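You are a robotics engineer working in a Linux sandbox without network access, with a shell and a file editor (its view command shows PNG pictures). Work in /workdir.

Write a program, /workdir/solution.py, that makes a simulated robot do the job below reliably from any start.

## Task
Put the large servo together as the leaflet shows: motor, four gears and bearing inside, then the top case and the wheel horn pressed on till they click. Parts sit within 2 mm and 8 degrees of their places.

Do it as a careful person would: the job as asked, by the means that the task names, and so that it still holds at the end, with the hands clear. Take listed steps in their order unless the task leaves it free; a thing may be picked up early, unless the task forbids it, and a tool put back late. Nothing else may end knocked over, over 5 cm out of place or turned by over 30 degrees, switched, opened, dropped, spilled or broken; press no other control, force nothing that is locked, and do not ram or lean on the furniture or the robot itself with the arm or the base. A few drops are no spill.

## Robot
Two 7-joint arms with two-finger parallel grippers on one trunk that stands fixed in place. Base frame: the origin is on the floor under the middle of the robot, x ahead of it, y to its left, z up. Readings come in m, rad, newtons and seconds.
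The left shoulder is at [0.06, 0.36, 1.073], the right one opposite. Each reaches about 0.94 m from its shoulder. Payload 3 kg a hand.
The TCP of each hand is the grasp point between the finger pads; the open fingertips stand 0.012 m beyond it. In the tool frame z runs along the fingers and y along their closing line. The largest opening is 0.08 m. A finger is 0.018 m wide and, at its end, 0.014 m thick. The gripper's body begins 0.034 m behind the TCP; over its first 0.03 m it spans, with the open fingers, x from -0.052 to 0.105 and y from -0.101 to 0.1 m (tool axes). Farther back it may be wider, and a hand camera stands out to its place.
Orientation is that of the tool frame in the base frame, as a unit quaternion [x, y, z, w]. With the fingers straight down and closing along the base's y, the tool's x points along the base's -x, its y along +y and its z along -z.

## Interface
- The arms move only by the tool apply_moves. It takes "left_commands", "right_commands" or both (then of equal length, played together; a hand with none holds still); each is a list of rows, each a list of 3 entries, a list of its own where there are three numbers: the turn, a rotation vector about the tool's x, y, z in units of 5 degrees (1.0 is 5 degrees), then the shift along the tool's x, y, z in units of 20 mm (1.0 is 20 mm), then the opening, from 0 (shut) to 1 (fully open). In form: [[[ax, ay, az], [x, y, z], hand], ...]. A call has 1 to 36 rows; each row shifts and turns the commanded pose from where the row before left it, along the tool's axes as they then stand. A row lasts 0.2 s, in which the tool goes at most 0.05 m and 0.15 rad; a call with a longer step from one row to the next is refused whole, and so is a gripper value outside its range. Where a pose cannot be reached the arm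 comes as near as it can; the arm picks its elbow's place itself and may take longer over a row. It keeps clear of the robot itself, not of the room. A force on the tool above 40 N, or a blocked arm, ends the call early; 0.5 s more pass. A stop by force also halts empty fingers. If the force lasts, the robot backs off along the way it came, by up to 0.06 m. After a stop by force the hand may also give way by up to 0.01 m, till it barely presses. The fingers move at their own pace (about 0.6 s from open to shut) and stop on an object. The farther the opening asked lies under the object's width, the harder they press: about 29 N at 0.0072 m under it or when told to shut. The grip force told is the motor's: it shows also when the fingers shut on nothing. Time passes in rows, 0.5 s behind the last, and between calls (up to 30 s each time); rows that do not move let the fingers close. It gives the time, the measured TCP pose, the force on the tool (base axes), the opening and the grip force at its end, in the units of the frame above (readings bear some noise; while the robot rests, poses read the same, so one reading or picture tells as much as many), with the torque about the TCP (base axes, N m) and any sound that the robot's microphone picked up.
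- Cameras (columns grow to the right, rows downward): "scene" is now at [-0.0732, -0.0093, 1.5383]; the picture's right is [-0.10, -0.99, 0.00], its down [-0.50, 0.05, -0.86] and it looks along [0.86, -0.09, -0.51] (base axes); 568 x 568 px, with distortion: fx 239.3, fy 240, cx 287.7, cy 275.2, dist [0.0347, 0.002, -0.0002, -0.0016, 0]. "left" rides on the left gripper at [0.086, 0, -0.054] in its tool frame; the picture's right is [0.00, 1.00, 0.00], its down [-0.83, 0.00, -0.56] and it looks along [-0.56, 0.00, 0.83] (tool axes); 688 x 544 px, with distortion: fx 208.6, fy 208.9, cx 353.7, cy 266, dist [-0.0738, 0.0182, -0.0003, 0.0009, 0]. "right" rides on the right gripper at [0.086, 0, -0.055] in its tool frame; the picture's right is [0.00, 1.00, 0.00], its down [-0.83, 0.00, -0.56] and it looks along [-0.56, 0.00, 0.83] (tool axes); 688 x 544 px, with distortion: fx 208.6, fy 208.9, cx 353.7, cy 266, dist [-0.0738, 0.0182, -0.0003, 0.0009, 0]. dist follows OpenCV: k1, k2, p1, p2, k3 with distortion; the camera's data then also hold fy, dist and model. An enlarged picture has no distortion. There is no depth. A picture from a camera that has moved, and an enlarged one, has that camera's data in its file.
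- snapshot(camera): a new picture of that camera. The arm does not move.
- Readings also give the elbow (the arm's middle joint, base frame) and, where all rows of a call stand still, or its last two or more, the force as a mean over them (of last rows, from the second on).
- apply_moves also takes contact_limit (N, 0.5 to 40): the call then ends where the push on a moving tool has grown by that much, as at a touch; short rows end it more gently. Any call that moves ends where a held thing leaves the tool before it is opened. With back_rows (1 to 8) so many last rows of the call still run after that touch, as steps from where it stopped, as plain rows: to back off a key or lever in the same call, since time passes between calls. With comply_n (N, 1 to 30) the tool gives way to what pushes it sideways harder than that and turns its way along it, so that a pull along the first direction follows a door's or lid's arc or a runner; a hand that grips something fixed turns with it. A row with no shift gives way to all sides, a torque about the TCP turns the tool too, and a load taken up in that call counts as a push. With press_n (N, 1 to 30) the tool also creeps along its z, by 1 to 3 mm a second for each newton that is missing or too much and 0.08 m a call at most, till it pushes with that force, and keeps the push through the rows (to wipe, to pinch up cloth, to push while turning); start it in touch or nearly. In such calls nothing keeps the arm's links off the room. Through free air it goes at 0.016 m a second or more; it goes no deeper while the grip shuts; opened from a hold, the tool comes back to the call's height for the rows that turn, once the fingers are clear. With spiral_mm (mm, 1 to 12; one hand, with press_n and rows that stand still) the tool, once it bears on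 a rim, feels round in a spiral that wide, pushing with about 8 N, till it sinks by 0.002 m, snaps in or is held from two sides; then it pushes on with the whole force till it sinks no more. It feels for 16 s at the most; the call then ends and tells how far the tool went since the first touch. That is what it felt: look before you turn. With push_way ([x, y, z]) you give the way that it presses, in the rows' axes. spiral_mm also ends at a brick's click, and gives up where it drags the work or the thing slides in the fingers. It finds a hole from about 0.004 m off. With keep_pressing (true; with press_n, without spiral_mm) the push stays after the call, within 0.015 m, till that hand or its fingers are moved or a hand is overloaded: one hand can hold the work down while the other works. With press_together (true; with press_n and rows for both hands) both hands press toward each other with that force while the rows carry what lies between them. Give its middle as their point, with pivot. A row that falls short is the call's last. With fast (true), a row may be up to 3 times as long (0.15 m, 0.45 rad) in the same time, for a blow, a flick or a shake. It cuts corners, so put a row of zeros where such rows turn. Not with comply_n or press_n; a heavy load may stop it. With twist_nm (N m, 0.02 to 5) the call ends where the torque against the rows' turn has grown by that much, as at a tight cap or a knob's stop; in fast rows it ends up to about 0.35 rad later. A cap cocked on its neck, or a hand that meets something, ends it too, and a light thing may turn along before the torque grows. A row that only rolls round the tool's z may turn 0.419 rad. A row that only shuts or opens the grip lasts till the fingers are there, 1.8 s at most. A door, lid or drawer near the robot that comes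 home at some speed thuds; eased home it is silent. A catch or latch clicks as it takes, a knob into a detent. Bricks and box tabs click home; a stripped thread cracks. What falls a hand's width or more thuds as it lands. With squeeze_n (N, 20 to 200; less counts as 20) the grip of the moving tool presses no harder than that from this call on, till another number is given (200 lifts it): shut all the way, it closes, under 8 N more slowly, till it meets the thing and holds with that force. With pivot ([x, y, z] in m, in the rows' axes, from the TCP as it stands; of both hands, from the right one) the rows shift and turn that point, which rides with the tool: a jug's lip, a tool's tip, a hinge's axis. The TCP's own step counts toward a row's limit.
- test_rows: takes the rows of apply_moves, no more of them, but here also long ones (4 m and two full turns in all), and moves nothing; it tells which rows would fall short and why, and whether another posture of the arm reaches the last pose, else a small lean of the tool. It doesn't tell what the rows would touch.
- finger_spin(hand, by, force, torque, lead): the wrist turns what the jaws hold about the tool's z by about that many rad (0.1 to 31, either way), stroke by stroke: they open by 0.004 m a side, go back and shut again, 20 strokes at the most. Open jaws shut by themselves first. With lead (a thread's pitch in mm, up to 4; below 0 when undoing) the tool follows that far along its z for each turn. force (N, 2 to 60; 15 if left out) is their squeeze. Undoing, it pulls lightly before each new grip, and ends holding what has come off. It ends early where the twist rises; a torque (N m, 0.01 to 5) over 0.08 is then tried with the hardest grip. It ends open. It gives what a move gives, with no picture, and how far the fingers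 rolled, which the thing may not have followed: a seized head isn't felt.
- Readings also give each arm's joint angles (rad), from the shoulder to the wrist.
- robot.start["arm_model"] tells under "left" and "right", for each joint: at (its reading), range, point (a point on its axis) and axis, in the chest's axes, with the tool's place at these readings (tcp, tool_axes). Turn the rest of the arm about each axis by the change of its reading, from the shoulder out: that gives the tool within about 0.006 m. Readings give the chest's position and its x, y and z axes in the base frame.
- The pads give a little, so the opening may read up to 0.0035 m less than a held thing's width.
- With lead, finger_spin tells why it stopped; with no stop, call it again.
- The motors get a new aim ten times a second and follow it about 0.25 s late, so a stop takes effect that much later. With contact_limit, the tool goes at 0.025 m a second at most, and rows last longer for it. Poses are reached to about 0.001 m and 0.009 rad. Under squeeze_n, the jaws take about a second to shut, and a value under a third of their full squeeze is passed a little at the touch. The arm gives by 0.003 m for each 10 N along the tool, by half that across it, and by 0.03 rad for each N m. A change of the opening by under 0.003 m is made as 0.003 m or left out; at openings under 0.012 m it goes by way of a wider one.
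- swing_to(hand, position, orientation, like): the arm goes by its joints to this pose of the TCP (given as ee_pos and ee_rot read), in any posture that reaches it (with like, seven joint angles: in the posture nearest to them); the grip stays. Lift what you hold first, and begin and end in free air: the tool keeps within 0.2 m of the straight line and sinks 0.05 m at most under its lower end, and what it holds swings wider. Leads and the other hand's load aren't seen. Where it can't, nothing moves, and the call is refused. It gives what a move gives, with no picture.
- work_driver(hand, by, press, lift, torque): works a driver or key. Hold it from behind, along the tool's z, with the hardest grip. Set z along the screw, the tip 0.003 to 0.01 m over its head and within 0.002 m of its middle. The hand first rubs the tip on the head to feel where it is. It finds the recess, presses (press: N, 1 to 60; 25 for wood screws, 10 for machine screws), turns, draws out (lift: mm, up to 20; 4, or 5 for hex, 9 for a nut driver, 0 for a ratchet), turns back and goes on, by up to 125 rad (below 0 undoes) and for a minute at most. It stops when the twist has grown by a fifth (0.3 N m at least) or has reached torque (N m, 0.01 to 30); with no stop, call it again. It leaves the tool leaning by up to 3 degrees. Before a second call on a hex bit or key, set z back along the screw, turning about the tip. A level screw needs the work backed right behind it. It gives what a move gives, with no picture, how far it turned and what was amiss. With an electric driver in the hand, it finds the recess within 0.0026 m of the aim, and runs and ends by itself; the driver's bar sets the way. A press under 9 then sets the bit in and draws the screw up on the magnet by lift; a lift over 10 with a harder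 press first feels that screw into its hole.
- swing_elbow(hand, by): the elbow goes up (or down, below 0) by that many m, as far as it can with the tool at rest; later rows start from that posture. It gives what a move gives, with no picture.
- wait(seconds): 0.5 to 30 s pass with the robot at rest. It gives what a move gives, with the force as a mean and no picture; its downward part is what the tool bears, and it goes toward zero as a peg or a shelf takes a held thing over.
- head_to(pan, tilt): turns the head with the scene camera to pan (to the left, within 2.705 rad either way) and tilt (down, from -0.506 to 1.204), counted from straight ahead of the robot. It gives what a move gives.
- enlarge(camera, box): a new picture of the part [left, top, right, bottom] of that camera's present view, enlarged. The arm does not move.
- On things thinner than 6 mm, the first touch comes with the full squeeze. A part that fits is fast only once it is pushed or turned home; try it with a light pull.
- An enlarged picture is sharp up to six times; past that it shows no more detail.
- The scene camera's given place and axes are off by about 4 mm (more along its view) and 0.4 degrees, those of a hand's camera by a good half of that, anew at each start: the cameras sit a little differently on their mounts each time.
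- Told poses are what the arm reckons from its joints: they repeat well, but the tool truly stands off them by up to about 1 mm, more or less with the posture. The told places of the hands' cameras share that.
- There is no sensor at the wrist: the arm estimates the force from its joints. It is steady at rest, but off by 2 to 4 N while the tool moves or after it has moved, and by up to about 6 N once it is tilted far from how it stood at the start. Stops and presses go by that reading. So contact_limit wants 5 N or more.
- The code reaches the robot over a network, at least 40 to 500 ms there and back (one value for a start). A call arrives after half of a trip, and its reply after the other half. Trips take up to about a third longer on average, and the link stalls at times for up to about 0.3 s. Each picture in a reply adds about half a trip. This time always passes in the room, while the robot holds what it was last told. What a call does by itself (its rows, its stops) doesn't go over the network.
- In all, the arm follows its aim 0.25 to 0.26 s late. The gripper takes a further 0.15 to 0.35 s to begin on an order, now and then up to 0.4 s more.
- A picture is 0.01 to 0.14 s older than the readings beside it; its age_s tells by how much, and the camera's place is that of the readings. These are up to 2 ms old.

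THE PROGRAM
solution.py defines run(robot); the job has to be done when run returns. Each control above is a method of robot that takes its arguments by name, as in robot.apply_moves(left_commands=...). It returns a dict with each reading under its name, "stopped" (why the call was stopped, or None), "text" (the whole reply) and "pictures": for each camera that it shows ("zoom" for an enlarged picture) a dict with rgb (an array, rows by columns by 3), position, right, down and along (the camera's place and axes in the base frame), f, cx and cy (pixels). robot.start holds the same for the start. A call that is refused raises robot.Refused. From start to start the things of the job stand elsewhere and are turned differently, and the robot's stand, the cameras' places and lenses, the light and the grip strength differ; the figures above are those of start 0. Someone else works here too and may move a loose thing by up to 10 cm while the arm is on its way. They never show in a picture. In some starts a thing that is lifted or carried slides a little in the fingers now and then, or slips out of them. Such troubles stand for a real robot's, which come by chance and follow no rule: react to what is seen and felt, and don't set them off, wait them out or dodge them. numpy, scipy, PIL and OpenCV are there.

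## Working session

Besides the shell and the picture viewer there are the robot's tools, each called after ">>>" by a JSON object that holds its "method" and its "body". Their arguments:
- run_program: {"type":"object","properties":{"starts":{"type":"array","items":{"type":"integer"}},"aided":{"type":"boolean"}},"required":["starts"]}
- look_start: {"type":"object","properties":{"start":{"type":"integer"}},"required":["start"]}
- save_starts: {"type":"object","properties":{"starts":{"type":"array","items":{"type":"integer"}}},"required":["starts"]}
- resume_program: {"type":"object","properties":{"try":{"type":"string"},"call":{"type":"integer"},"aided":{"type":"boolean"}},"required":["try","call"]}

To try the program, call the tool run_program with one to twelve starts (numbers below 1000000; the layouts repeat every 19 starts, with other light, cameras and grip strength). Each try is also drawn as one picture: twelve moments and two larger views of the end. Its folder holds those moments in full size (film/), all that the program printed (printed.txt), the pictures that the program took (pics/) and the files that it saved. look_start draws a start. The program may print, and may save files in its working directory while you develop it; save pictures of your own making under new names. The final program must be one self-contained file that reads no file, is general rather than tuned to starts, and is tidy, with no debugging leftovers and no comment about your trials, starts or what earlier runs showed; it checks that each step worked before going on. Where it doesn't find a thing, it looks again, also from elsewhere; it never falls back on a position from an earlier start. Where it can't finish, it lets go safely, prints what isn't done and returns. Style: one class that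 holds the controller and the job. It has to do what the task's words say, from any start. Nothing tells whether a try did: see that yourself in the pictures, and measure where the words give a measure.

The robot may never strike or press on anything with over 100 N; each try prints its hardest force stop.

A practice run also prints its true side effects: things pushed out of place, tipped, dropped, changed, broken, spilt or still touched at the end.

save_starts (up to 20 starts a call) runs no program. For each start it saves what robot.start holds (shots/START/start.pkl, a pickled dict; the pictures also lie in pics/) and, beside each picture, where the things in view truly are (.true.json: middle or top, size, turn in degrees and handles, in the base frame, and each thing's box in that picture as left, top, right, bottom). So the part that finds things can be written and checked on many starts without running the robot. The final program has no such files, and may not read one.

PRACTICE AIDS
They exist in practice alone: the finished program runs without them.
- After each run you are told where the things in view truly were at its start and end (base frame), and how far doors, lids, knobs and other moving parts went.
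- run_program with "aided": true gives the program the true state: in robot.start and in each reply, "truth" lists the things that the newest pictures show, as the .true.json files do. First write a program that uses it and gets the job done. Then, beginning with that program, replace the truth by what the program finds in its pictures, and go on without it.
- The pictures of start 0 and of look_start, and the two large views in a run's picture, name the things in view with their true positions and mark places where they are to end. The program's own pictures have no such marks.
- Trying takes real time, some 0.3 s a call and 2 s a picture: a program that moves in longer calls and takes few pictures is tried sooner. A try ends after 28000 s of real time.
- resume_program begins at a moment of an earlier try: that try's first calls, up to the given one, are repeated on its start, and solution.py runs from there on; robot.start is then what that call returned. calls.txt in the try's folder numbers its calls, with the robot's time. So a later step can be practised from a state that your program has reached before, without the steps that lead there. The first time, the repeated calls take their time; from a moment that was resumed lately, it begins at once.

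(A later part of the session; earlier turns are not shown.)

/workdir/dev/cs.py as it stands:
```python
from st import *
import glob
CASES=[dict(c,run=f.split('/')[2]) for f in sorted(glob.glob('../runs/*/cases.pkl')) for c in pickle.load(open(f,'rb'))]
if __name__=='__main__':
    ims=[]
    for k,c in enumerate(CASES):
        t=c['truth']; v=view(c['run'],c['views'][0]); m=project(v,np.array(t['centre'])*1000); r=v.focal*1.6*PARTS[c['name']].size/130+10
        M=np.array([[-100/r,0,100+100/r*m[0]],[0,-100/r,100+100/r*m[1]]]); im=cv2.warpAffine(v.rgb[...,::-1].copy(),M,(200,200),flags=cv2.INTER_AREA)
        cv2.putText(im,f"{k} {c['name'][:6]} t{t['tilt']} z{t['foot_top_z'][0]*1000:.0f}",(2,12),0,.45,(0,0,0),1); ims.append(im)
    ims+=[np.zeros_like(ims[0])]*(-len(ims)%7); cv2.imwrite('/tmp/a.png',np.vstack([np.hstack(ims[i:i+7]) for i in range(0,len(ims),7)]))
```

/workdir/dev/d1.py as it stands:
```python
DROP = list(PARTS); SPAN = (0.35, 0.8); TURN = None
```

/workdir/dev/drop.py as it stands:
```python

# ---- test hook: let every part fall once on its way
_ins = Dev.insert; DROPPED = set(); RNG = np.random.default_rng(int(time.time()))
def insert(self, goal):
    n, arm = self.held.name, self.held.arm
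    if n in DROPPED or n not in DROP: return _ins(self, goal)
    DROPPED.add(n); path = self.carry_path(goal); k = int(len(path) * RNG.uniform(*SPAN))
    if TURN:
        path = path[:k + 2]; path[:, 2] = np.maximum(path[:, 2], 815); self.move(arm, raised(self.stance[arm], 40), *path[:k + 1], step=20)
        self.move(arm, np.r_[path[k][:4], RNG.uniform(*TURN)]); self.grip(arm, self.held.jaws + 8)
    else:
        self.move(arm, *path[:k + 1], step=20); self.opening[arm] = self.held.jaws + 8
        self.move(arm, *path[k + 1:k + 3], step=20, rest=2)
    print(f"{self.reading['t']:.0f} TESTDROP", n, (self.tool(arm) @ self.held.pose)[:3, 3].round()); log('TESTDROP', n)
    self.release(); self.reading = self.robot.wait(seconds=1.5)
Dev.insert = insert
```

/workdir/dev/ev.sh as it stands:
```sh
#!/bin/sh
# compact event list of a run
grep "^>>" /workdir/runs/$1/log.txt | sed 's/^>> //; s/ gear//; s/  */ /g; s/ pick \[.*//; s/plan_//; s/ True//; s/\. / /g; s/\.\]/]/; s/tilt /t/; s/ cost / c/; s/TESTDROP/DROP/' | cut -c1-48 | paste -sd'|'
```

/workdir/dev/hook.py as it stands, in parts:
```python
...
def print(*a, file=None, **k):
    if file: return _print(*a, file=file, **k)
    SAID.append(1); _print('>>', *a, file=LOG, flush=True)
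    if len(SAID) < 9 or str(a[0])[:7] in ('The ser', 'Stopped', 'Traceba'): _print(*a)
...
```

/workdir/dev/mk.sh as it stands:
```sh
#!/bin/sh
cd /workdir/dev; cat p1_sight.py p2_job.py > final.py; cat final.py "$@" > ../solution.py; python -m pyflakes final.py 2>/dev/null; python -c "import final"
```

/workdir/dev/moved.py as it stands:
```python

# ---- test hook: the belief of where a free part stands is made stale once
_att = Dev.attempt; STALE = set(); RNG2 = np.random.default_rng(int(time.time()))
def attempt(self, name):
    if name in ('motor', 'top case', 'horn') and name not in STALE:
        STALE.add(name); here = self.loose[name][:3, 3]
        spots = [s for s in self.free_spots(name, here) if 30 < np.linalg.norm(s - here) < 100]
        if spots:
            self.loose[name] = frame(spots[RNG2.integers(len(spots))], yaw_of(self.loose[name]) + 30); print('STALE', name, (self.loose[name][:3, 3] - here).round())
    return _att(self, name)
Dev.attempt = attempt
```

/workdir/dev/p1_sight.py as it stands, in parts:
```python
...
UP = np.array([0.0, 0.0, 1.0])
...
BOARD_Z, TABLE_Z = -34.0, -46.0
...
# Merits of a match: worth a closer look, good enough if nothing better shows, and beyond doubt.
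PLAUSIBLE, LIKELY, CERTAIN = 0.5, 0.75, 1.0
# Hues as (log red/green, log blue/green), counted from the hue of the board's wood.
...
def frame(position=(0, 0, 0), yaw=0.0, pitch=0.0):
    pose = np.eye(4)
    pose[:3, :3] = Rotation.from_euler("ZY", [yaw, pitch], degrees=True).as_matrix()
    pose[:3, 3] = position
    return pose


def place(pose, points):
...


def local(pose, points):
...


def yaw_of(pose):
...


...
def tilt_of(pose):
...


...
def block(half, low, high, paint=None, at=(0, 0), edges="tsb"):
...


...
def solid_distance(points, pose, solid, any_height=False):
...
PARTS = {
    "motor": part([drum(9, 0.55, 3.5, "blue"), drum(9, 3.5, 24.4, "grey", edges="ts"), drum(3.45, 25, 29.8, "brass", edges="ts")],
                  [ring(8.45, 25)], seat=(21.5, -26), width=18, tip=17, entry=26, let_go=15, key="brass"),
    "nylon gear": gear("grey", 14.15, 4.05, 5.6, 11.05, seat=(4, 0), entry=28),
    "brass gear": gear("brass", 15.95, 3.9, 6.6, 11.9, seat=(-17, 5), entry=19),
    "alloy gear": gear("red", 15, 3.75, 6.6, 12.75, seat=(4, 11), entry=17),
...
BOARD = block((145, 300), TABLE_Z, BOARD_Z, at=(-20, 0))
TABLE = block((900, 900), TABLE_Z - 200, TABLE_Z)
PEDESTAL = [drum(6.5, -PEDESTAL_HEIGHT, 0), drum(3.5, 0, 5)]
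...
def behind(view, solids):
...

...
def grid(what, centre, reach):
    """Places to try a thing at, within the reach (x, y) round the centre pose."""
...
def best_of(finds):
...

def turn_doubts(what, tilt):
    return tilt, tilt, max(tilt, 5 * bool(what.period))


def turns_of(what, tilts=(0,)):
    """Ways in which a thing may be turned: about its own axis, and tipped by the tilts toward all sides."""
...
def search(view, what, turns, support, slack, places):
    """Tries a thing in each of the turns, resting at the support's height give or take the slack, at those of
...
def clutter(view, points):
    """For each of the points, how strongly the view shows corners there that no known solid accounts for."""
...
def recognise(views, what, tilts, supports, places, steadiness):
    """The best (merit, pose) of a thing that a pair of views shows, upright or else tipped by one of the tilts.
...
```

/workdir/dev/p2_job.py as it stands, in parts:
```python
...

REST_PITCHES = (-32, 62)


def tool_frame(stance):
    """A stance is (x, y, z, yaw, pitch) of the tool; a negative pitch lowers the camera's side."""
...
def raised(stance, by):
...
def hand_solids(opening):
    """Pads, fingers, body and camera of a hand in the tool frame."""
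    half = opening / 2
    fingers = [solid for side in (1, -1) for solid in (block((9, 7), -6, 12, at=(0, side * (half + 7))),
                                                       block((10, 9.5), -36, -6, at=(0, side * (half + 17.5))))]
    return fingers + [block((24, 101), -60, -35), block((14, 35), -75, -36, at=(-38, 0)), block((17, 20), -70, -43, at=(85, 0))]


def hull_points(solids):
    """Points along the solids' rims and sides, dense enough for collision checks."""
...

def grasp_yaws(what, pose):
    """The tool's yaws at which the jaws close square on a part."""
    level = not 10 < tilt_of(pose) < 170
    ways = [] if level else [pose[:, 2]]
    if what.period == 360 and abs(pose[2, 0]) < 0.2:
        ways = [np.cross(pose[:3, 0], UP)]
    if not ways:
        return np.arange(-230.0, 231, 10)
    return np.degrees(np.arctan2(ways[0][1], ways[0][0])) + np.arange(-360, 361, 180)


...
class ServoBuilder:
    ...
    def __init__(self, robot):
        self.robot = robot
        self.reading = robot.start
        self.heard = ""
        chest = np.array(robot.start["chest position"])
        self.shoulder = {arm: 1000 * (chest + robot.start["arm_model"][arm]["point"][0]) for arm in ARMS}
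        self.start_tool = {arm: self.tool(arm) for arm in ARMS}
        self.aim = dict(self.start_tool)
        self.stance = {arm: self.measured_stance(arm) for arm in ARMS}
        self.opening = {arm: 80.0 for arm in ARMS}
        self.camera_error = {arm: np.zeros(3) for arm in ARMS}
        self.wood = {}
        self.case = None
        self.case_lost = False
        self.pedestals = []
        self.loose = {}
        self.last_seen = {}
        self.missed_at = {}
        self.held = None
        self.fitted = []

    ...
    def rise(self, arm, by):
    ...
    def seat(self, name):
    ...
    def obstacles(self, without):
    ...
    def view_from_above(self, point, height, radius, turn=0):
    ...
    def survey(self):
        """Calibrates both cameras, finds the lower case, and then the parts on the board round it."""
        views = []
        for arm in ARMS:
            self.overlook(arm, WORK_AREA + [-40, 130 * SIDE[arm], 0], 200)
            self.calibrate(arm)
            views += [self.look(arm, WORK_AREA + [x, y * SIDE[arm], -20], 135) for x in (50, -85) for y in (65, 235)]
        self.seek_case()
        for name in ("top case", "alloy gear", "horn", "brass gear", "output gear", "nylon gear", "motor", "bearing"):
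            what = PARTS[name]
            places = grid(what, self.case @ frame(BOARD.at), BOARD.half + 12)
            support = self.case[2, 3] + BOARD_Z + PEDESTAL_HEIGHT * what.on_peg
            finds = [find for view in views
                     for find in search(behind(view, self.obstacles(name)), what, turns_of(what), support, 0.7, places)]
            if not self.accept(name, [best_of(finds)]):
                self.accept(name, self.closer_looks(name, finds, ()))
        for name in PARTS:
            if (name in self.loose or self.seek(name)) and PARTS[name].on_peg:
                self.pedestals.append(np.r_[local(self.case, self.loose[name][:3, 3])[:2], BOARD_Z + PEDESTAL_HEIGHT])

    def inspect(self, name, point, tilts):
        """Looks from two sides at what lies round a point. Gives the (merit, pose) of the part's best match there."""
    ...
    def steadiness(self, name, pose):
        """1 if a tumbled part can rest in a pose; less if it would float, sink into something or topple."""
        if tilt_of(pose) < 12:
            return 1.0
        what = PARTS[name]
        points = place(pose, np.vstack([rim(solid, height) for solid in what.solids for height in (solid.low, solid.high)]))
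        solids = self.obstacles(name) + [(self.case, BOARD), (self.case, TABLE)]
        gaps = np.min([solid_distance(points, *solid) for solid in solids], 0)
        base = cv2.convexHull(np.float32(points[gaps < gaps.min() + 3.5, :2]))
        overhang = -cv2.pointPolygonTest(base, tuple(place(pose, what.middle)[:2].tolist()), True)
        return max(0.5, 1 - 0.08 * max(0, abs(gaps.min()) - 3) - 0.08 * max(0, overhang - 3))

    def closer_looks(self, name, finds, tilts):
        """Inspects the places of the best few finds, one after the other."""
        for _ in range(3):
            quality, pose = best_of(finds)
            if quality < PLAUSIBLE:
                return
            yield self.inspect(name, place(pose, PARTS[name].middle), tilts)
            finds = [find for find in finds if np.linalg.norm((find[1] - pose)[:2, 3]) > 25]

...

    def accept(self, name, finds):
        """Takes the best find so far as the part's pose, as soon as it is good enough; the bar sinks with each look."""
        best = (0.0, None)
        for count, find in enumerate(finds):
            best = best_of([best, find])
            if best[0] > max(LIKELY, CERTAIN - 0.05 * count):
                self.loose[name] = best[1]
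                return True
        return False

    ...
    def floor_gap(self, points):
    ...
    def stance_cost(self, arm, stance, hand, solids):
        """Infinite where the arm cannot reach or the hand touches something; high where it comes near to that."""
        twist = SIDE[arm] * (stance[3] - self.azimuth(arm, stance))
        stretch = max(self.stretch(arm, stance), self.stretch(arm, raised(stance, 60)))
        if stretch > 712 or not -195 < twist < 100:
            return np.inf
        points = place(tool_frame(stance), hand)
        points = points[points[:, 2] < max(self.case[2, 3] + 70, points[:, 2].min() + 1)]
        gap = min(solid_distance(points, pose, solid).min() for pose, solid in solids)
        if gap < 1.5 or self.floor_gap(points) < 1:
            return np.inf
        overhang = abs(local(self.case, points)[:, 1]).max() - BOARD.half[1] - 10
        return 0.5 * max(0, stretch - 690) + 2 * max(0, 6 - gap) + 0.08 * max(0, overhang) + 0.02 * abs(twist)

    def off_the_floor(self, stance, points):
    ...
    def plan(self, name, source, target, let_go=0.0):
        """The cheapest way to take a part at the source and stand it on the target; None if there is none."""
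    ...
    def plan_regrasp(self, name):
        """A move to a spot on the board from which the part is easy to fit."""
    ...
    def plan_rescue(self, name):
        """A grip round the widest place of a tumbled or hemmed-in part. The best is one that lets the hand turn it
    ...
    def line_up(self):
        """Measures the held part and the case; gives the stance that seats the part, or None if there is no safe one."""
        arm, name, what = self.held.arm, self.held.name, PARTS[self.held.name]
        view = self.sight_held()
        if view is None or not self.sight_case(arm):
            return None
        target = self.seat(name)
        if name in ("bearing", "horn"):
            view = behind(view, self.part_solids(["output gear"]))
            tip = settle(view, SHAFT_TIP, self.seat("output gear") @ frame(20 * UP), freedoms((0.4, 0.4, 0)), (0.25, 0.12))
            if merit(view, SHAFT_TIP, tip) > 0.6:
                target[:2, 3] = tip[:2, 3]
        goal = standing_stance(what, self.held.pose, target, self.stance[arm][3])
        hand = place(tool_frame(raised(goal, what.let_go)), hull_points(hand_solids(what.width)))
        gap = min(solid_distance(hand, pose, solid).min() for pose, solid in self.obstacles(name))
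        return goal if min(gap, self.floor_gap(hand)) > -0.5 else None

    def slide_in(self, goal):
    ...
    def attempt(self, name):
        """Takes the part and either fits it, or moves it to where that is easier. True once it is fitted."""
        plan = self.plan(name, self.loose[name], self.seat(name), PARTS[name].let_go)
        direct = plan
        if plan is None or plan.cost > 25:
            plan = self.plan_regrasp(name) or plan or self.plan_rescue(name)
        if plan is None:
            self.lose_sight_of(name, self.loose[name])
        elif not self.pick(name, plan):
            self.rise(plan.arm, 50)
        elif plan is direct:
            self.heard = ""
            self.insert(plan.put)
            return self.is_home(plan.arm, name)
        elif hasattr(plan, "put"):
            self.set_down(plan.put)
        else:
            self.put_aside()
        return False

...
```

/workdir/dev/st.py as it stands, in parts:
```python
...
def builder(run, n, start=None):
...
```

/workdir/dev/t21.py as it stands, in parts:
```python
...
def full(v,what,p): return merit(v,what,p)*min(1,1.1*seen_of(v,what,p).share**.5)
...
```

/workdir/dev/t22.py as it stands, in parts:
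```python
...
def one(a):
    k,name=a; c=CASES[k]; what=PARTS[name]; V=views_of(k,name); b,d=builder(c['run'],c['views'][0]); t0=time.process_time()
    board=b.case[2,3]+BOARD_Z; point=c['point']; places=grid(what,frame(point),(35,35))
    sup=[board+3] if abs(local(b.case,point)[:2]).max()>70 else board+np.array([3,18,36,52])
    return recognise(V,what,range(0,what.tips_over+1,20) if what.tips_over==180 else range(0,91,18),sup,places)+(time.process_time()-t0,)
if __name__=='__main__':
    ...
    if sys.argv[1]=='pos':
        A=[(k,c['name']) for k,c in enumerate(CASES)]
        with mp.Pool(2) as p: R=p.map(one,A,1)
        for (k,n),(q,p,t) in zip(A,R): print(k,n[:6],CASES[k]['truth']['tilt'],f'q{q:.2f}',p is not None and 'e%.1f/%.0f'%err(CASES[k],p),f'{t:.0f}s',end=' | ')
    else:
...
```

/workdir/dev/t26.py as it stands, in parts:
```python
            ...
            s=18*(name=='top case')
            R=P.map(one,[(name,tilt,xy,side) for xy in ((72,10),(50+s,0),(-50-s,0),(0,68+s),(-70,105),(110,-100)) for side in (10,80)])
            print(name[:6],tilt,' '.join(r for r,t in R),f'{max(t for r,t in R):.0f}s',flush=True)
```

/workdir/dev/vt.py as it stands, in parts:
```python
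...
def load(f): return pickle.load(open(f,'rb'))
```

```bash
cd /workdir/dev; python - <<'E'
s=open('p2_job.py').read()
a,b=s.index('    def closer_looks('),s.index('    def accept(')
s=s[:a]+'''    def closer_looks(self, name, leads, tilts, done):
        """Inspects the best few of the (merit, point) leads that do not lie at places already done."""
        for _ in range(3):
            quality, point = best_of(lead for lead in leads if all(np.linalg.norm((lead[1] - other)[:2]) > 25 for other in done))
            if quality < PLAUSIBLE:
                return
            done.append(point)
            yield self.inspect(name, point, tilts)

    def sweep(self, name):
        """Looks for a part where it last was, then round there, then all over the board and the table beside it.
        Worth a closer look is what resembles the part standing, and whatever else is not accounted for."""
        what, board, done = PARTS[name], self.case[2, 3] + BOARD_Z, []
        tilts = np.linspace(0, what.tips_over, what.tips_over // 18 + 1)[1:]
        last = [self.last_seen.pop(name)] if name in self.last_seen else []
        yield from self.closer_looks(name, [(CERTAIN, point) for point in last], tilts, done)
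        for centre in last + [place(self.case, (x, y, 0)) for y in (0, 170, -170, 320, -320) for x in (-90, 40)]:
            centre = np.r_[centre[:2], board + 4]
            view = behind(self.view_from_above(centre, 170, 150), self.obstacles(name))
            places = grid(what, frame(centre), (130, 150))
            places = places[places[:, 0] < self.case[0, 3] + BOARD.at[0] + BOARD.half[0] + 5]
            points = np.c_[places, np.full(len(places), centre[2])]
            on_board = solid_distance(points, self.case, BOARD, any_height=True) < -6
            leads = list(zip(0.35 + (1 + on_board) * clutter(view, points), points))
            leads += leads_of(what, search(view, what, turns_of(what), board + 2, 4, places))
            yield from self.closer_looks(name, leads, tilts, done)
            if np.linalg.norm((centre - self.case[:3, 3])[:2]) < 100:
                yield from self.closer_looks(name, [(CERTAIN, place(self.case, (0, y, 0))) for y in (-22, 22)], tilts, done)
            yield 0.0, None

'''+s[b:]
s=s.replace("self.closer_looks(name, finds, ())","self.closer_looks(name, leads_of(what, finds), (), [])")
s=s.replace('''        return 0.5 * max(0, stretch - 690) + 2 * max(0, 6 - gap) + 0.08 * max(0, overhang) + 0.02 * abs(twist)
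''','''        failures = sum(np.linalg.norm(stance - failed) < 6 for failed in self.failed_picks)
        return 0.5 * max(0, stretch - 690) + 2 * max(0, 6 - gap) + 0.08 * max(0, overhang) + 0.02 * abs(twist) + 10 * failures
''').replace('"""Infinite where the arm cannot reach or the hand touches something; high where it comes near to that."""','"""Infinite where the arm cannot reach or the hand touches something; high near to that, or where a pick failed."""')
s=s.replace("        self.missed_at = {}\n","        self.missed_at = {}\n        self.failed_picks = []\n")
s=s.replace('''            self.rise(plan.arm, 50)
        elif plan is direct''','''            self.failed_picks.append(plan.pick)
            self.rise(plan.arm, 50)
        elif plan is direct''')
open('p2_job.py','w').write(s)
s=open('p1_sight.py').read()
s=s.replace('''def turn_doubts(''','''def leads_of(what, finds):
    return [(quality, place(pose, what.middle)) for quality, pose in finds]


def turn_doubts(''')
open('p1_sight.py','w').write(s)
s=open('t22.py').read()
s=s.replace("range(0,what.tips_over+1,20) if what.tips_over==180 else range(0,91,18),sup,places)","np.linspace(0, what.tips_over, what.tips_over // 18 + 1)[1:],sup,places,lambda p:b.steadiness(name,p))")
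s=s.replace("A=[(k,c['name']) for k,c in enumerate(CASES)]","A=[(k,c['name']) for k,c in enumerate(CASES) if c['name'] not in ('top case','brass gear')]").replace(",f'{t:.0f}s',end"," ,p is not None and 's%.2f'%builder(CASES[k]['run'],CASES[k]['views'][0])[0].steadiness(n,p),end").replace("n[:6]","n[:3]")
open('t22.py','w').write(s)
E
./mk.sh hook.py; OMP_NUM_THREADS=1 timeout 575 python t22.py pos
```

```text
0 bea 180 q1.24 e1.1/0 s1.00 | 1 mot 90 q0.00 False False | 2 nyl 90 q1.19 e2.3/1 s1.00 | 4 all 134 q1.42 e2.0/1 s1.00 | 5 out 114 q1.20 e1.3/1 s1.00 | 6 bea 180 q1.25 e1.2/0 s1.00 | 8 bea 180 q1.24 e0.6/0 s1.00 | 9 mot 90 q1.25 e1.4/0 s1.00 | 10 nyl 141 q1.25 e1.9/1 s1.00 | 12 all 180 q1.35 e0.8/1 s1.00 | 13 out 114 q1.14 e1.5/0 s1.00 | 14 bea 180 q1.29 e1.9/0 s1.00 | 16 hor 180 q1.24 e0.7/1 s1.00 | 17 bea 90 q1.00 e2.6/0 s1.00 | 18 mot 90 q1.20 e2.3/0 s1.00 | 19 nyl 7 q1.27 e0.9/0 s1.00 | 21 all 0 q1.56 e2.4/0 s1.00 | 22 out 114 q0.58 e16.2/40 s0.96 | 23 hor 43 q1.50 e0.2/0 s1.00 | 24 bea 0 q1.25 e1.1/0 s1.00 | 25 mot 90 q1.23 e0.7/3 s1.00 | 26 nyl 180 q1.15 e1.5/2 s1.00 | 28 all 131 q1.41 e0.6/1 s1.00 | 29 out 114 q1.23 e1.4/1 s1.00 | 30 bea 90 q0.00 False False | 32 hor 43 q1.49 e1.5/0 s1.00 | 
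```

```bash
cd /workdir/dev; cat > t30.py <<'E'
from cs import *
import multiprocessing as mp
def one(a):
    run,n,name,point=a; what=PARTS[name]; b,d=builder(run,n); V=[behind(view(run,k),b.obstacles(name)) for k in (n,n+1)]
    board=b.case[2,3]+BOARD_Z; point=np.r_[point[:2],board+10]
    h=(3,-12) if abs(local(b.case,point)[:2]).max()>70 else (3,18,36,52)
    q,p=recognise(V,what,np.linspace(0,what.tips_over,what.tips_over//18+1)[1:],board+np.array(h),grid(what,frame(point),(35,35)),lambda p:b.steadiness(name,p))
    return f"{run[2:]}:{n} {name[:3]} {q:.2f}"+(f" {place(p,what.middle).round()} t{tilt_of(p):.0f}" if q>.7 else '')
if __name__=='__main__':
    cv2.setNumThreads(1)
    A=[('022_start1',n,nm,np.array(p)) for n,p in ((72,(759,38)),(75,(891,-77)),(80,(918,-107))) for nm in ('output gear','nylon gear','motor')]
    A+=[(CASES[k]['run'],CASES[k]['views'][0],nm,CASES[k]['point']) for k in (4,21,24,30,31,12) for nm in ('output gear','nylon gear')]
    with mp.Pool(2) as P: print(' | '.join(P.map(one,A,1)))
E
OMP_NUM_THREADS=1 timeout 578 python t30.py
```

```text
2_start1:72 out 0.97 [735.  86. 762.] t114 | 2_start1:72 nyl 0.82 [743.  28. 795.] t57 | 2_start1:72 mot 1.14 [774.  31. 777.] t0 | 2_start1:75 out 0.88 [930. -52. 760.] t36 | 2_start1:75 nyl 0.85 [919. -45. 754.] t38 | 2_start1:75 mot 0.00 | 2_start1:80 out 0.92 [930. -89. 760.] t37 | 2_start1:80 nyl 0.96 [930. -86. 749.] t144 | 2_start1:80 mot 0.00 | 9_start4:33 out 0.58 | 9_start4:33 nyl 0.56 | 9_start6:33 out 0.66 | 9_start6:33 nyl 0.52 | 9_start7:12 out 0.58 | 9_start7:12 nyl 0.76 [752.   9. 780.] t53 | 9_start7:43 out 0.73 [755.  40. 797.] t68 | 9_start7:43 nyl 0.79 [747.  14. 787.] t59 | 9_start7:48 out 0.35 | 9_start7:48 nyl 0.53 | 9_start5:34 out 0.38 | 9_start5:34 nyl 0.49
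```

```bash
cd /workdir/dev; python - <<'E'
s=open('p2_job.py').read()
s=s.replace('''        """1 if a tumbled part can rest in a pose; less if it would float, sink into something or topple."""
        if tilt_of(pose) < 12:
            return 1.0
        what = PARTS[name]
''','''        """1 if a part can rest in a pose; less if it would float, sink into something or topple, and behind the
        board, where the leaflet's drawings are."""
        what = PARTS[name]
        if local(self.case, place(pose, what.middle))[0] > BOARD_BACK:
            return 0.5
        if tilt_of(pose) < 12:
            return 1.0
''')
s=s.replace("places[:, 0] < self.case[0, 3] + BOARD.at[0] + BOARD.half[0] + 5]","places[:, 0] < self.case[0, 3] + BOARD_BACK]")
open('p2_job.py','w').write(s)
s=open('p1_sight.py').read()
s=s.replace("TABLE = block","BOARD_BACK = BOARD.at[0] + BOARD.half[0] + 6\nTABLE = block").replace("0.5, 0.75, 1.0","0.5, 0.84, 1.0")
open('p1_sight.py','w').write(s)
E
./mk.sh hook.py moved.py drop.py d1.py
```

```text
(no output)
```

>>> {"method": "run_program", "body": {"starts": [10,15]}}

```text
start 10: the program ran to its end; ended at 955 s after 296 calls; force stops 0; side effects: none; picture: runs/023_start10/film.png
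truly, at the start (base frame, m): servo motor middle [0.888, -0.127, 0.767], turned 108.0 degrees; nylon gear middle [0.815, 0.225, 0.766], turned -90.0 degrees; brass gear middle [0.705, 0.14, 0.766], turned -90.0 degrees; alloy gear middle [0.815, 0.135, 0.767], turned -90.0 degrees; output gear middle [0.705, 0.23, 0.774], turned -90.0 degrees; ball bearing middle [0.705, -0.105, 0.764], turned -90.0 degrees; servo top case middle [0.827, -0.264, 0.77], turned -17.0 degrees; wheel horn middle [0.825, -0.179, 0.759], turned 133.0 degrees; folded teal t-shirt middle [0.688, -0.435, 0.771], turned -89.0 degrees; folded teal t-shirt middle [0.697, -0.442, 0.75], turned -91.0 degrees; gear grease jar middle [0.64, 0.37, 0.769], turned -90.0 degrees; canopy polish bottle middle [0.715, 0.37, 0.789], turned -90.0 degrees; bearing oil bottle middle [0.79, 0.37, 0.78], turned -90.0 degrees; lower servo case middle [0.775, 0.01, 0.783], turned -90.0 degrees; servo building board middle [0.755, 0.01, 0.754], turned -90.0 degrees
truly, at the end (base frame, m): servo motor middle [0.815, -0.066, 0.761], turned 113.0 degrees; nylon gear middle [0.815, 0.225, 0.766], turned -90.0 degrees; brass gear middle [0.705, 0.14, 0.766], turned -90.0 degrees; alloy gear middle [0.815, 0.135, 0.767], turned -90.0 degrees; output gear middle [0.705, 0.23, 0.774], turned -90.0 degrees; ball bearing middle [0.705, -0.105, 0.764], turned -90.0 degrees; servo top case middle [0.827, -0.264, 0.77], turned -17.0 degrees; wheel horn middle [0.825, -0.179, 0.759], turned 133.0 degrees; gear grease jar middle [0.64, 0.37, 0.769], turned -90.0 degrees; folded teal t-shirt middle [0.688, -0.435, 0.771], turned -89.0 degrees; canopy polish bottle middle [0.715, 0.37, 0.789], turned -90.0 degrees; folded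 teal t-shirt middle [0.697, -0.442, 0.75], turned -91.0 degrees; red towel middle [0.73, 0.537, 0.763], its own corners [[0.682, 0.52, 0.745], [0.672, 0.455, 0.746], [0.792, 0.552, 0.745], [0.777, 0.639, 0.752]], 21% lying open; bearing oil bottle middle [0.79, 0.37, 0.78], turned -90.0 degrees; caddy middle [0.745, 0.535, 0.756], turned -90.0 degrees
STALE motor [-91.  17.  -1.]
98 pick motor False right cost 7 pick [ 796. -111.  783.   20.  -20.] put
128 seek motor True [ 889. -128.  752.] tilt 0
173 TESTDROP motor [830. -44. 792.]
186 seek motor True [829. -61. 760.] tilt 90
186 plan_rescue motor right cost 15 pick [827. -62. 768.  23. -27.] put []
224 pick motor False right cost 15 pick [827. -62. 768.  23. -27.] put [] 
234 seek top case True [ 827. -265.  751.] tilt 0
Stopped: the motor could not be put into its place. Not fitted: motor, nylon gear, brass gear, alloy gear, output gear, bearing, top case, horn.

start 15: the program ran to its end; ended at 1659 s after 631 calls; force stops 0; side effects: none; picture: runs/023_start15/film.png
truly, at the start (base frame, m): servo motor middle [0.622, -0.031, 0.767], turned -65.0 degrees; nylon gear middle [0.815, 0.225, 0.766], turned -90.0 degrees; brass gear middle [0.705, 0.14, 0.766], turned -90.0 degrees; alloy gear middle [0.815, 0.135, 0.767], turned -90.0 degrees; output gear middle [0.705, 0.23, 0.774], turned -90.0 degrees; ball bearing middle [0.705, -0.105, 0.764], turned -90.0 degrees; servo top case middle [0.754, -0.184, 0.77], turned 84.0 degrees; wheel horn middle [0.614, -0.169, 0.759], turned 173.0 degrees; gear grease jar middle [0.64, 0.37, 0.769], turned -90.0 degrees; canopy polish bottle middle [0.715, 0.37, 0.789], turned -90.0 degrees; bearing oil bottle middle [0.79, 0.37, 0.78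], turned -90.0 degrees; folded teal t-shirt middle [0.688, -0.435, 0.771], turned -89.0 degrees; red towel middle [0.73, 0.537, 0.763], its own corners [[0.682, 0.52, 0.745], [0.672, 0.455, 0.746], [0.792, 0.552, 0.745], [0.777, 0.639, 0.752]], 21% lying open; folded teal t-shirt middle [0.697, -0.442, 0.75], turned -91.0 degrees; lower servo case middle [0.775, 0.01, 0.783], turned -90.0 degrees; caddy middle [0.745, 0.535, 0.756], turned -90.0 degrees
truly, at the end (base frame, m): servo motor middle [0.775, 0.031, 0.775], turned 11.0 degrees; nylon gear middle [0.775, 0.014, 0.791], turned 133.0 degrees; brass gear middle [0.776, -0.007, 0.797], turned -110.0 degrees; alloy gear middle [0.775, 0.014, 0.803], turned 116.0 degrees; output gear middle [0.776, -0.007, 0.817], turned -170.0 degrees; ball bearing middle [0.776, -0.007, 0.814], turned -51.0 degrees; servo top case middle [0.775, 0.01, 0.804], turned -90.0 degrees; wheel horn middle [0.776, -0.007, 0.83], turned -180.0 degrees; gear grease jar middle [0.64, 0.37, 0.769], turned -90.0 degrees; folded teal t-shirt middle [0.688, -0.435, 0.771], turned -89.0 degrees; canopy polish bottle middle [0.715, 0.37, 0.789], turned -90.0 degrees; folded teal t-shirt middle [0.697, -0.442, 0.75], turned -91.0 degrees; red towel middle [0.73, 0.537, 0.763], its own corners [[0.682, 0.52, 0.745], [0.672, 0.455, 0.746], [0.792, 0.552, 0.745], [0.777, 0.639, 0.752]], 21% lying open; bearing oil bottle middle [0.79, 0.37, 0.78], turned -90.0 degrees; caddy middle [0.745, 0.535, 0.756], turned -90.0 degrees
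STALE motor [55.  1.  1.]
138 pick motor False right cost 7 pick [675. -31. 783.  30. -20.] put [775
191 seek motor True [622. -30. 752.] tilt 0
211 TESTDROP motor [710.   5. 780.]
231 seek motor True [704.   3. 751.] tilt 0
328 TESTDROP nylon gear [793. 108. 789.]
344 seek nylon gear True [792. 121. 752.] tilt 0
432 TESTDROP brass gear [765.  14. 829.]
The servo is assembled.
```

```bash
cd /workdir/runs; ../dev/ev.sh 023_start10 | cut -c240-900; echo; ../dev/ev.sh 023_start15 | cut -c190-; awk '$1>186 && $1<225' 023_start10/log.txt | grep -v "search\|open_m" | cut -c1-190 | awk '{k=$2$3; if(k!=p)print; p=k}' | tail -5
```

```text
] t0|252 seek horn [ 826 -180 752] t0|266 seek motor [829 -61 760] t91|266 rescue motor right c22|304 pick motor False right c22|314 seek top case [ 828 -265 751] t0|331 seek horn [ 826 -180 752] t0|346 seek motor [830 -61 760] t91|346 rescue motor right c32|383 pick motor False right c32|393 seek top case [ 827 -265 751] t0|410 seek horn [ 825 -180 752] t0|425 seek motor [830 -61 760] t91|425 rescue motor right c21|462 pick motor False right c21|473 seek top case [ 827 -265 751] t0|490 seek horn [ 826 -180 752] t0|505 seek motor [829 -61 760] t90|505 rescue motor right c25|543 pick motor False right c25|553 seek top case [ 827 -265 751] t0|571 seek hor

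121 752] t0|432 DROP brass [765 14 829]|449 seek brass [722 25 752] t0|507 DROP alloy [791 62 806]|523 seek alloy [789 106 764] t133|523 rescue alloy left c67|576 put_aside |590 seek alloy [677 92 764] t133|590 rescue alloy left c42|642 put_aside |656 seek alloy [639 89 752] t0|700 spiral alloy|731 DROP output [745 95 786]|746 seek output [741 105 752] t0|822 spiral output|854 DROP bearing [762 -25 847]|892 seek bearing [753 -83 752] t0|STALE top case [-48 -5 0]|960 pick top case False right c10|975 seek top case [ 754 -184 752] t1|975 regrasp top case right c7|1044 seek top case [648 -70 752] t0|1072 DROP top case [748 -8 846]|1140 seek top case [633 9 787] t179|1140 rescue top case left c56|1195 put_aside |1211 seek top case [648 9 789] t90|1211 rescue top case right c15|1274 put_aside |1290 seek top case [684 6 751] t0|STALE horn [ 60 -60 -0]|1348 pick horn False right c7|1378 seek horn [ 614 -169 753] t0|1401 DROP horn [757 -24 846]|1461 seek horn [721 -81 765] t179|1461 rescue horn right c59|1519 put_aside |1532 seek horn [673 -30 768] t90|1532 rescue horn left c48|1592 put_aside |1610 seek horn [637 -28 752] t0|The servo is assembled.
 186.3 plan_regrasp motor None (0.2s)
 186.3 plan_rescue motor right cost 15 pick [827. -62. 768.  23. -27.] put [] (0.1s)
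 220.5     23 sight_loose motor 1.53 [0.71 0.41 0.79] [829.11 -61.45 760.39] yaw -153.3 tilt 90.1
 223.7   stop stopped in row 5 (right hand): the force on the tool changed by as much as was asked; the  short [-0.26 -0.64 -6.27] [ 2.  -1.   1.4]
 223.7 pick motor False right cost 15 pick [827. -62. 768.  23. -27.] put [] jaws 27.4 (0.8s)
```

```bash
cd /workdir/dev; python - <<'E'
s=open('p2_job.py').read()
s=s.replace("REST_PITCHES = (-32, 62)\n","REST_PITCHES = (-32, 62)\nHAND_BODY = block((24, 101), -80, -35)\n")
s=s.replace("fingers + [block((24, 101), -60, -35), block","fingers + [HAND_BODY, block")
s=s.replace('''        points = place(tool_frame(stance), hand)
        points = points[points[:, 2] < max(self.case[2, 3] + 70, points[:, 2].min() + 1)]
        gap = min(solid_distance(points, pose, solid).min() for pose, solid in solids)
        if gap < 1.5 or self.floor_gap(points) < 1:
''','''        points, gap = place(tool_frame(stance), hand), hand_gap(stance, hand, solids)
        if gap < 1.5 or self.floor_gap(points) < 1:
''')
s=s.replace('''def grasp_yaws(''','''def hand_gap(stance, hand, solids):
    """How near the hand, given by its hull points, comes to the solids; their tops may also poke into its body."""
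    tool = tool_frame(stance)
    points = place(tool, hand)
    points = points[points[:, 2] < points[:, 2].min() + 95]
    tops = [place(pose, solid.at + solid.high * UP) for pose, solid in solids]
    return min(solid_distance(tops, tool, HAND_BODY).min() - 1.5, *(solid_distance(points, *solid).min() for solid in solids))


def grasp_yaws(''')
s=s.replace('''        hand = place(tool_frame(raised(goal, what.let_go)), hull_points(hand_solids(what.width)))
        gap = min(solid_distance(hand, pose, solid).min() for pose, solid in self.obstacles(name))
        return goal if min(gap, self.floor_gap(hand)) > -0.5 else None
''','''        hand, lowest = hull_points(hand_solids(what.width)), raised(goal, what.let_go)
        gap = min(hand_gap(lowest, hand, self.obstacles(name)), self.floor_gap(place(tool_frame(lowest), hand)))
        return goal if gap > -0.5 else None
''')
s=s.replace("overhang = abs(local(self.case, points)[:, 1]).max()","overhang = abs(local(self.case, points)[:, 1]).max()")
open('p2_job.py','w').write(s)
E
./mk.sh hook.py; sed -i 's/for xy in ((72,10),(50+s,0),(-50-s,0),(0,68+s),(-70,105),(110,-100))/for xy in ((72,10),(54,-71),(-50-s,0),(0,68+s),(-40,85),(110,-100))/' t26.py; OMP_NUM_THREADS=1 python t26.py
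cat > t31.py <<'E'
# plans for the true layouts, and for the free parts anywhere on the board
from st import *
import glob, json, multiprocessing as mp
TRUE={'motor':'servo motor','bearing':'ball bearing','top case':'servo top case','horn':'wheel horn'}
def layout(s):
    t=json.load(open(glob.glob(f'../shots/{s}/pics/*scene*.true.json')[0])); t=t['things'] if isinstance(t,dict) else t
    d={x.get('name',x.get('label')):x for x in t}; b,_=builder('017_start12',14,s); Y=1000*d['brass gear']['centre'][1]-130
    b.case=frame((775,Y,786)); b.fitted=[]
    b.loose={n:frame((*(1000*np.array(d[TRUE.get(n,n)]['centre'][:2])),752+8*w.on_peg),d[TRUE.get(n,n)]['yaw']+90 if w.period else 0) for n,w in PARTS.items()}
    return b
def how(b,n):
    p=b.plan(n,b.loose[n],b.seat(n),PARTS[n].let_go); h='D'
    if not p or p.cost>25:
        q=b.plan_regrasp(n)
        if q: p,h=q,'G'
    if not p: p,h=b.plan_rescue(n),'R'
    return f"{h}{p.cost:.0f}" if p else '--'
def one(s):
    b=layout(s); out=[]
    for n in PARTS: out.append(how(b,n)); del b.loose[n]; b.fitted.append(n)
    return f"{s}:"+','.join(out)
if __name__=='__main__':
    with mp.Pool(2) as P: print(' '.join(P.map(one,range(19),1)))
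E
OMP_NUM_THREADS=1 python t31.py
```

```text
motor 90 R135 -- R120 R58 R15 R121 R134 -- R24 R4 R52 R136 1s
alloy  132 -- -- R144 R87 R41 R141 R137 R40 R61 R29 R93 R164 1s
alloy  0 -- -- D10 D10 D5 D5 D5 D5 D5 D5 D23 D23 3s
nylon  180 -- -- R67 R67 R58 R58 R57 R57 R56 R56 R71 R71 2s
output 114 -- -- R130 R74 R34 R130 R138 R96 R41 R18 R70 R147 1s
bearin 90 -- -- R124 R64 R23 R121 R122 R9 R43 R4 R120 R136 1s
bearin 0 -- -- D17 D17 D11 D11 D12 D12 D10 D10 D29 D29 3s
horn 43 -- -- R118 R41 R16 R116 R116 D23 R26 D18 R23 R117 1s
top ca 90 -- -- R146 R146 -- R128 R117 -- R117 R124 -- R140 1s
0:D5,D7,D3,D6,D6,D9,D10,D7 1:D23,D4,D4,D5,D5,D9,G7,D9 2:D5,D7,D3,D6,D6,D9,D9,D7 3:D7,D4,D4,D5,D5,D9,D17,D7 4:D5,D7,D3,D6,D6,D9,D7,D9 5:D6,D4,D4,D5,D5,D9,D18,D10 6:D8,D4,D4,D5,D5,D9,D5,D8 7:D7,D4,D4,D5,D5,D9,D9,D10 8:D6,D4,D4,D5,D5,D9,G17,D5 9:D6,D4,D4,D5,D5,D9,D13,D8 10:D9,D4,D4,D5,D5,D9,G19,D5 11:D12,D4,D4,D5,D5,D9,D9,D5 12:D6,D4,D4,D5,D5,D9,D10,D7 13:D9,D4,D3,D4,D4,D9,G8,D11 14:D6,D4,D4,D5,D5,D9,D8,D5 15:D6,D4,D4,D5,D5,D9,G7,D5 16:D18,D7,D3,D6,D6,D9,G7,D5 17:D19,D4,D4,D5,D5,D9,D15,D8 18:D14,D4,D3,D4,D4,D9,G13,D11
```

```bash
cd /workdir/dev; cat > t32.py <<'E'
from t31 import *
def trial(k):
    rng=np.random.default_rng(k); n=('motor','top case','horn')[k%3]; b=layout(int(rng.integers(19))); w=PARTS[n]
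    for m in PARTS:
        if m==n: break
        b.fitted.append(m); p=b.loose.pop(m)
        if PARTS[m].on_peg: b.pedestals.append(np.r_[local(b.case,p[:3,3])[:2],-26])
    old=b.loose[n]
    for _ in range(200):
        a=rng.uniform(0,6.28); p=frame(old[:3,3]+rng.uniform(40,100)*np.array([np.cos(a),np.sin(a),0]),yaw_of(old)+rng.uniform(-30,30)*bool(w.period))
        H=place(p,hull_points(w.solids))
        if solid_distance(p[None,:3,3],b.case,BOARD,True)[0]<-2 and min(solid_distance(H,*s).min() for s in b.obstacles(n))>5: break
    b.loose[n]=p; return n,how(b,n),local(b.case,p[:3,3])[:2].round()
if __name__=='__main__':
    with mp.Pool(2) as P: R=P.map(trial,range(240),1)
    for n in ('motor','top case','horn'):
        L=[r for r in R if r[0]==n]; print(n,{k:sum(r[1][0]==k for r in L) for k in 'DGR-'},[(r[1],r[2].astype(int).tolist()) for r in L if r[1][0] in 'R-'])
E
OMP_NUM_THREADS=1 timeout 570 python t32.py
```

```text
motor {'D': 73, 'G': 5, 'R': 0, '-': 2} [('--', [123, -44]), ('--', [121, -59])]
top case {'D': 57, 'G': 21, 'R': 1, '-': 1} [('--', [86, -263]), ('R70', [80, -194])]
horn {'D': 80, 'G': 0, 'R': 0, '-': 0} []
```

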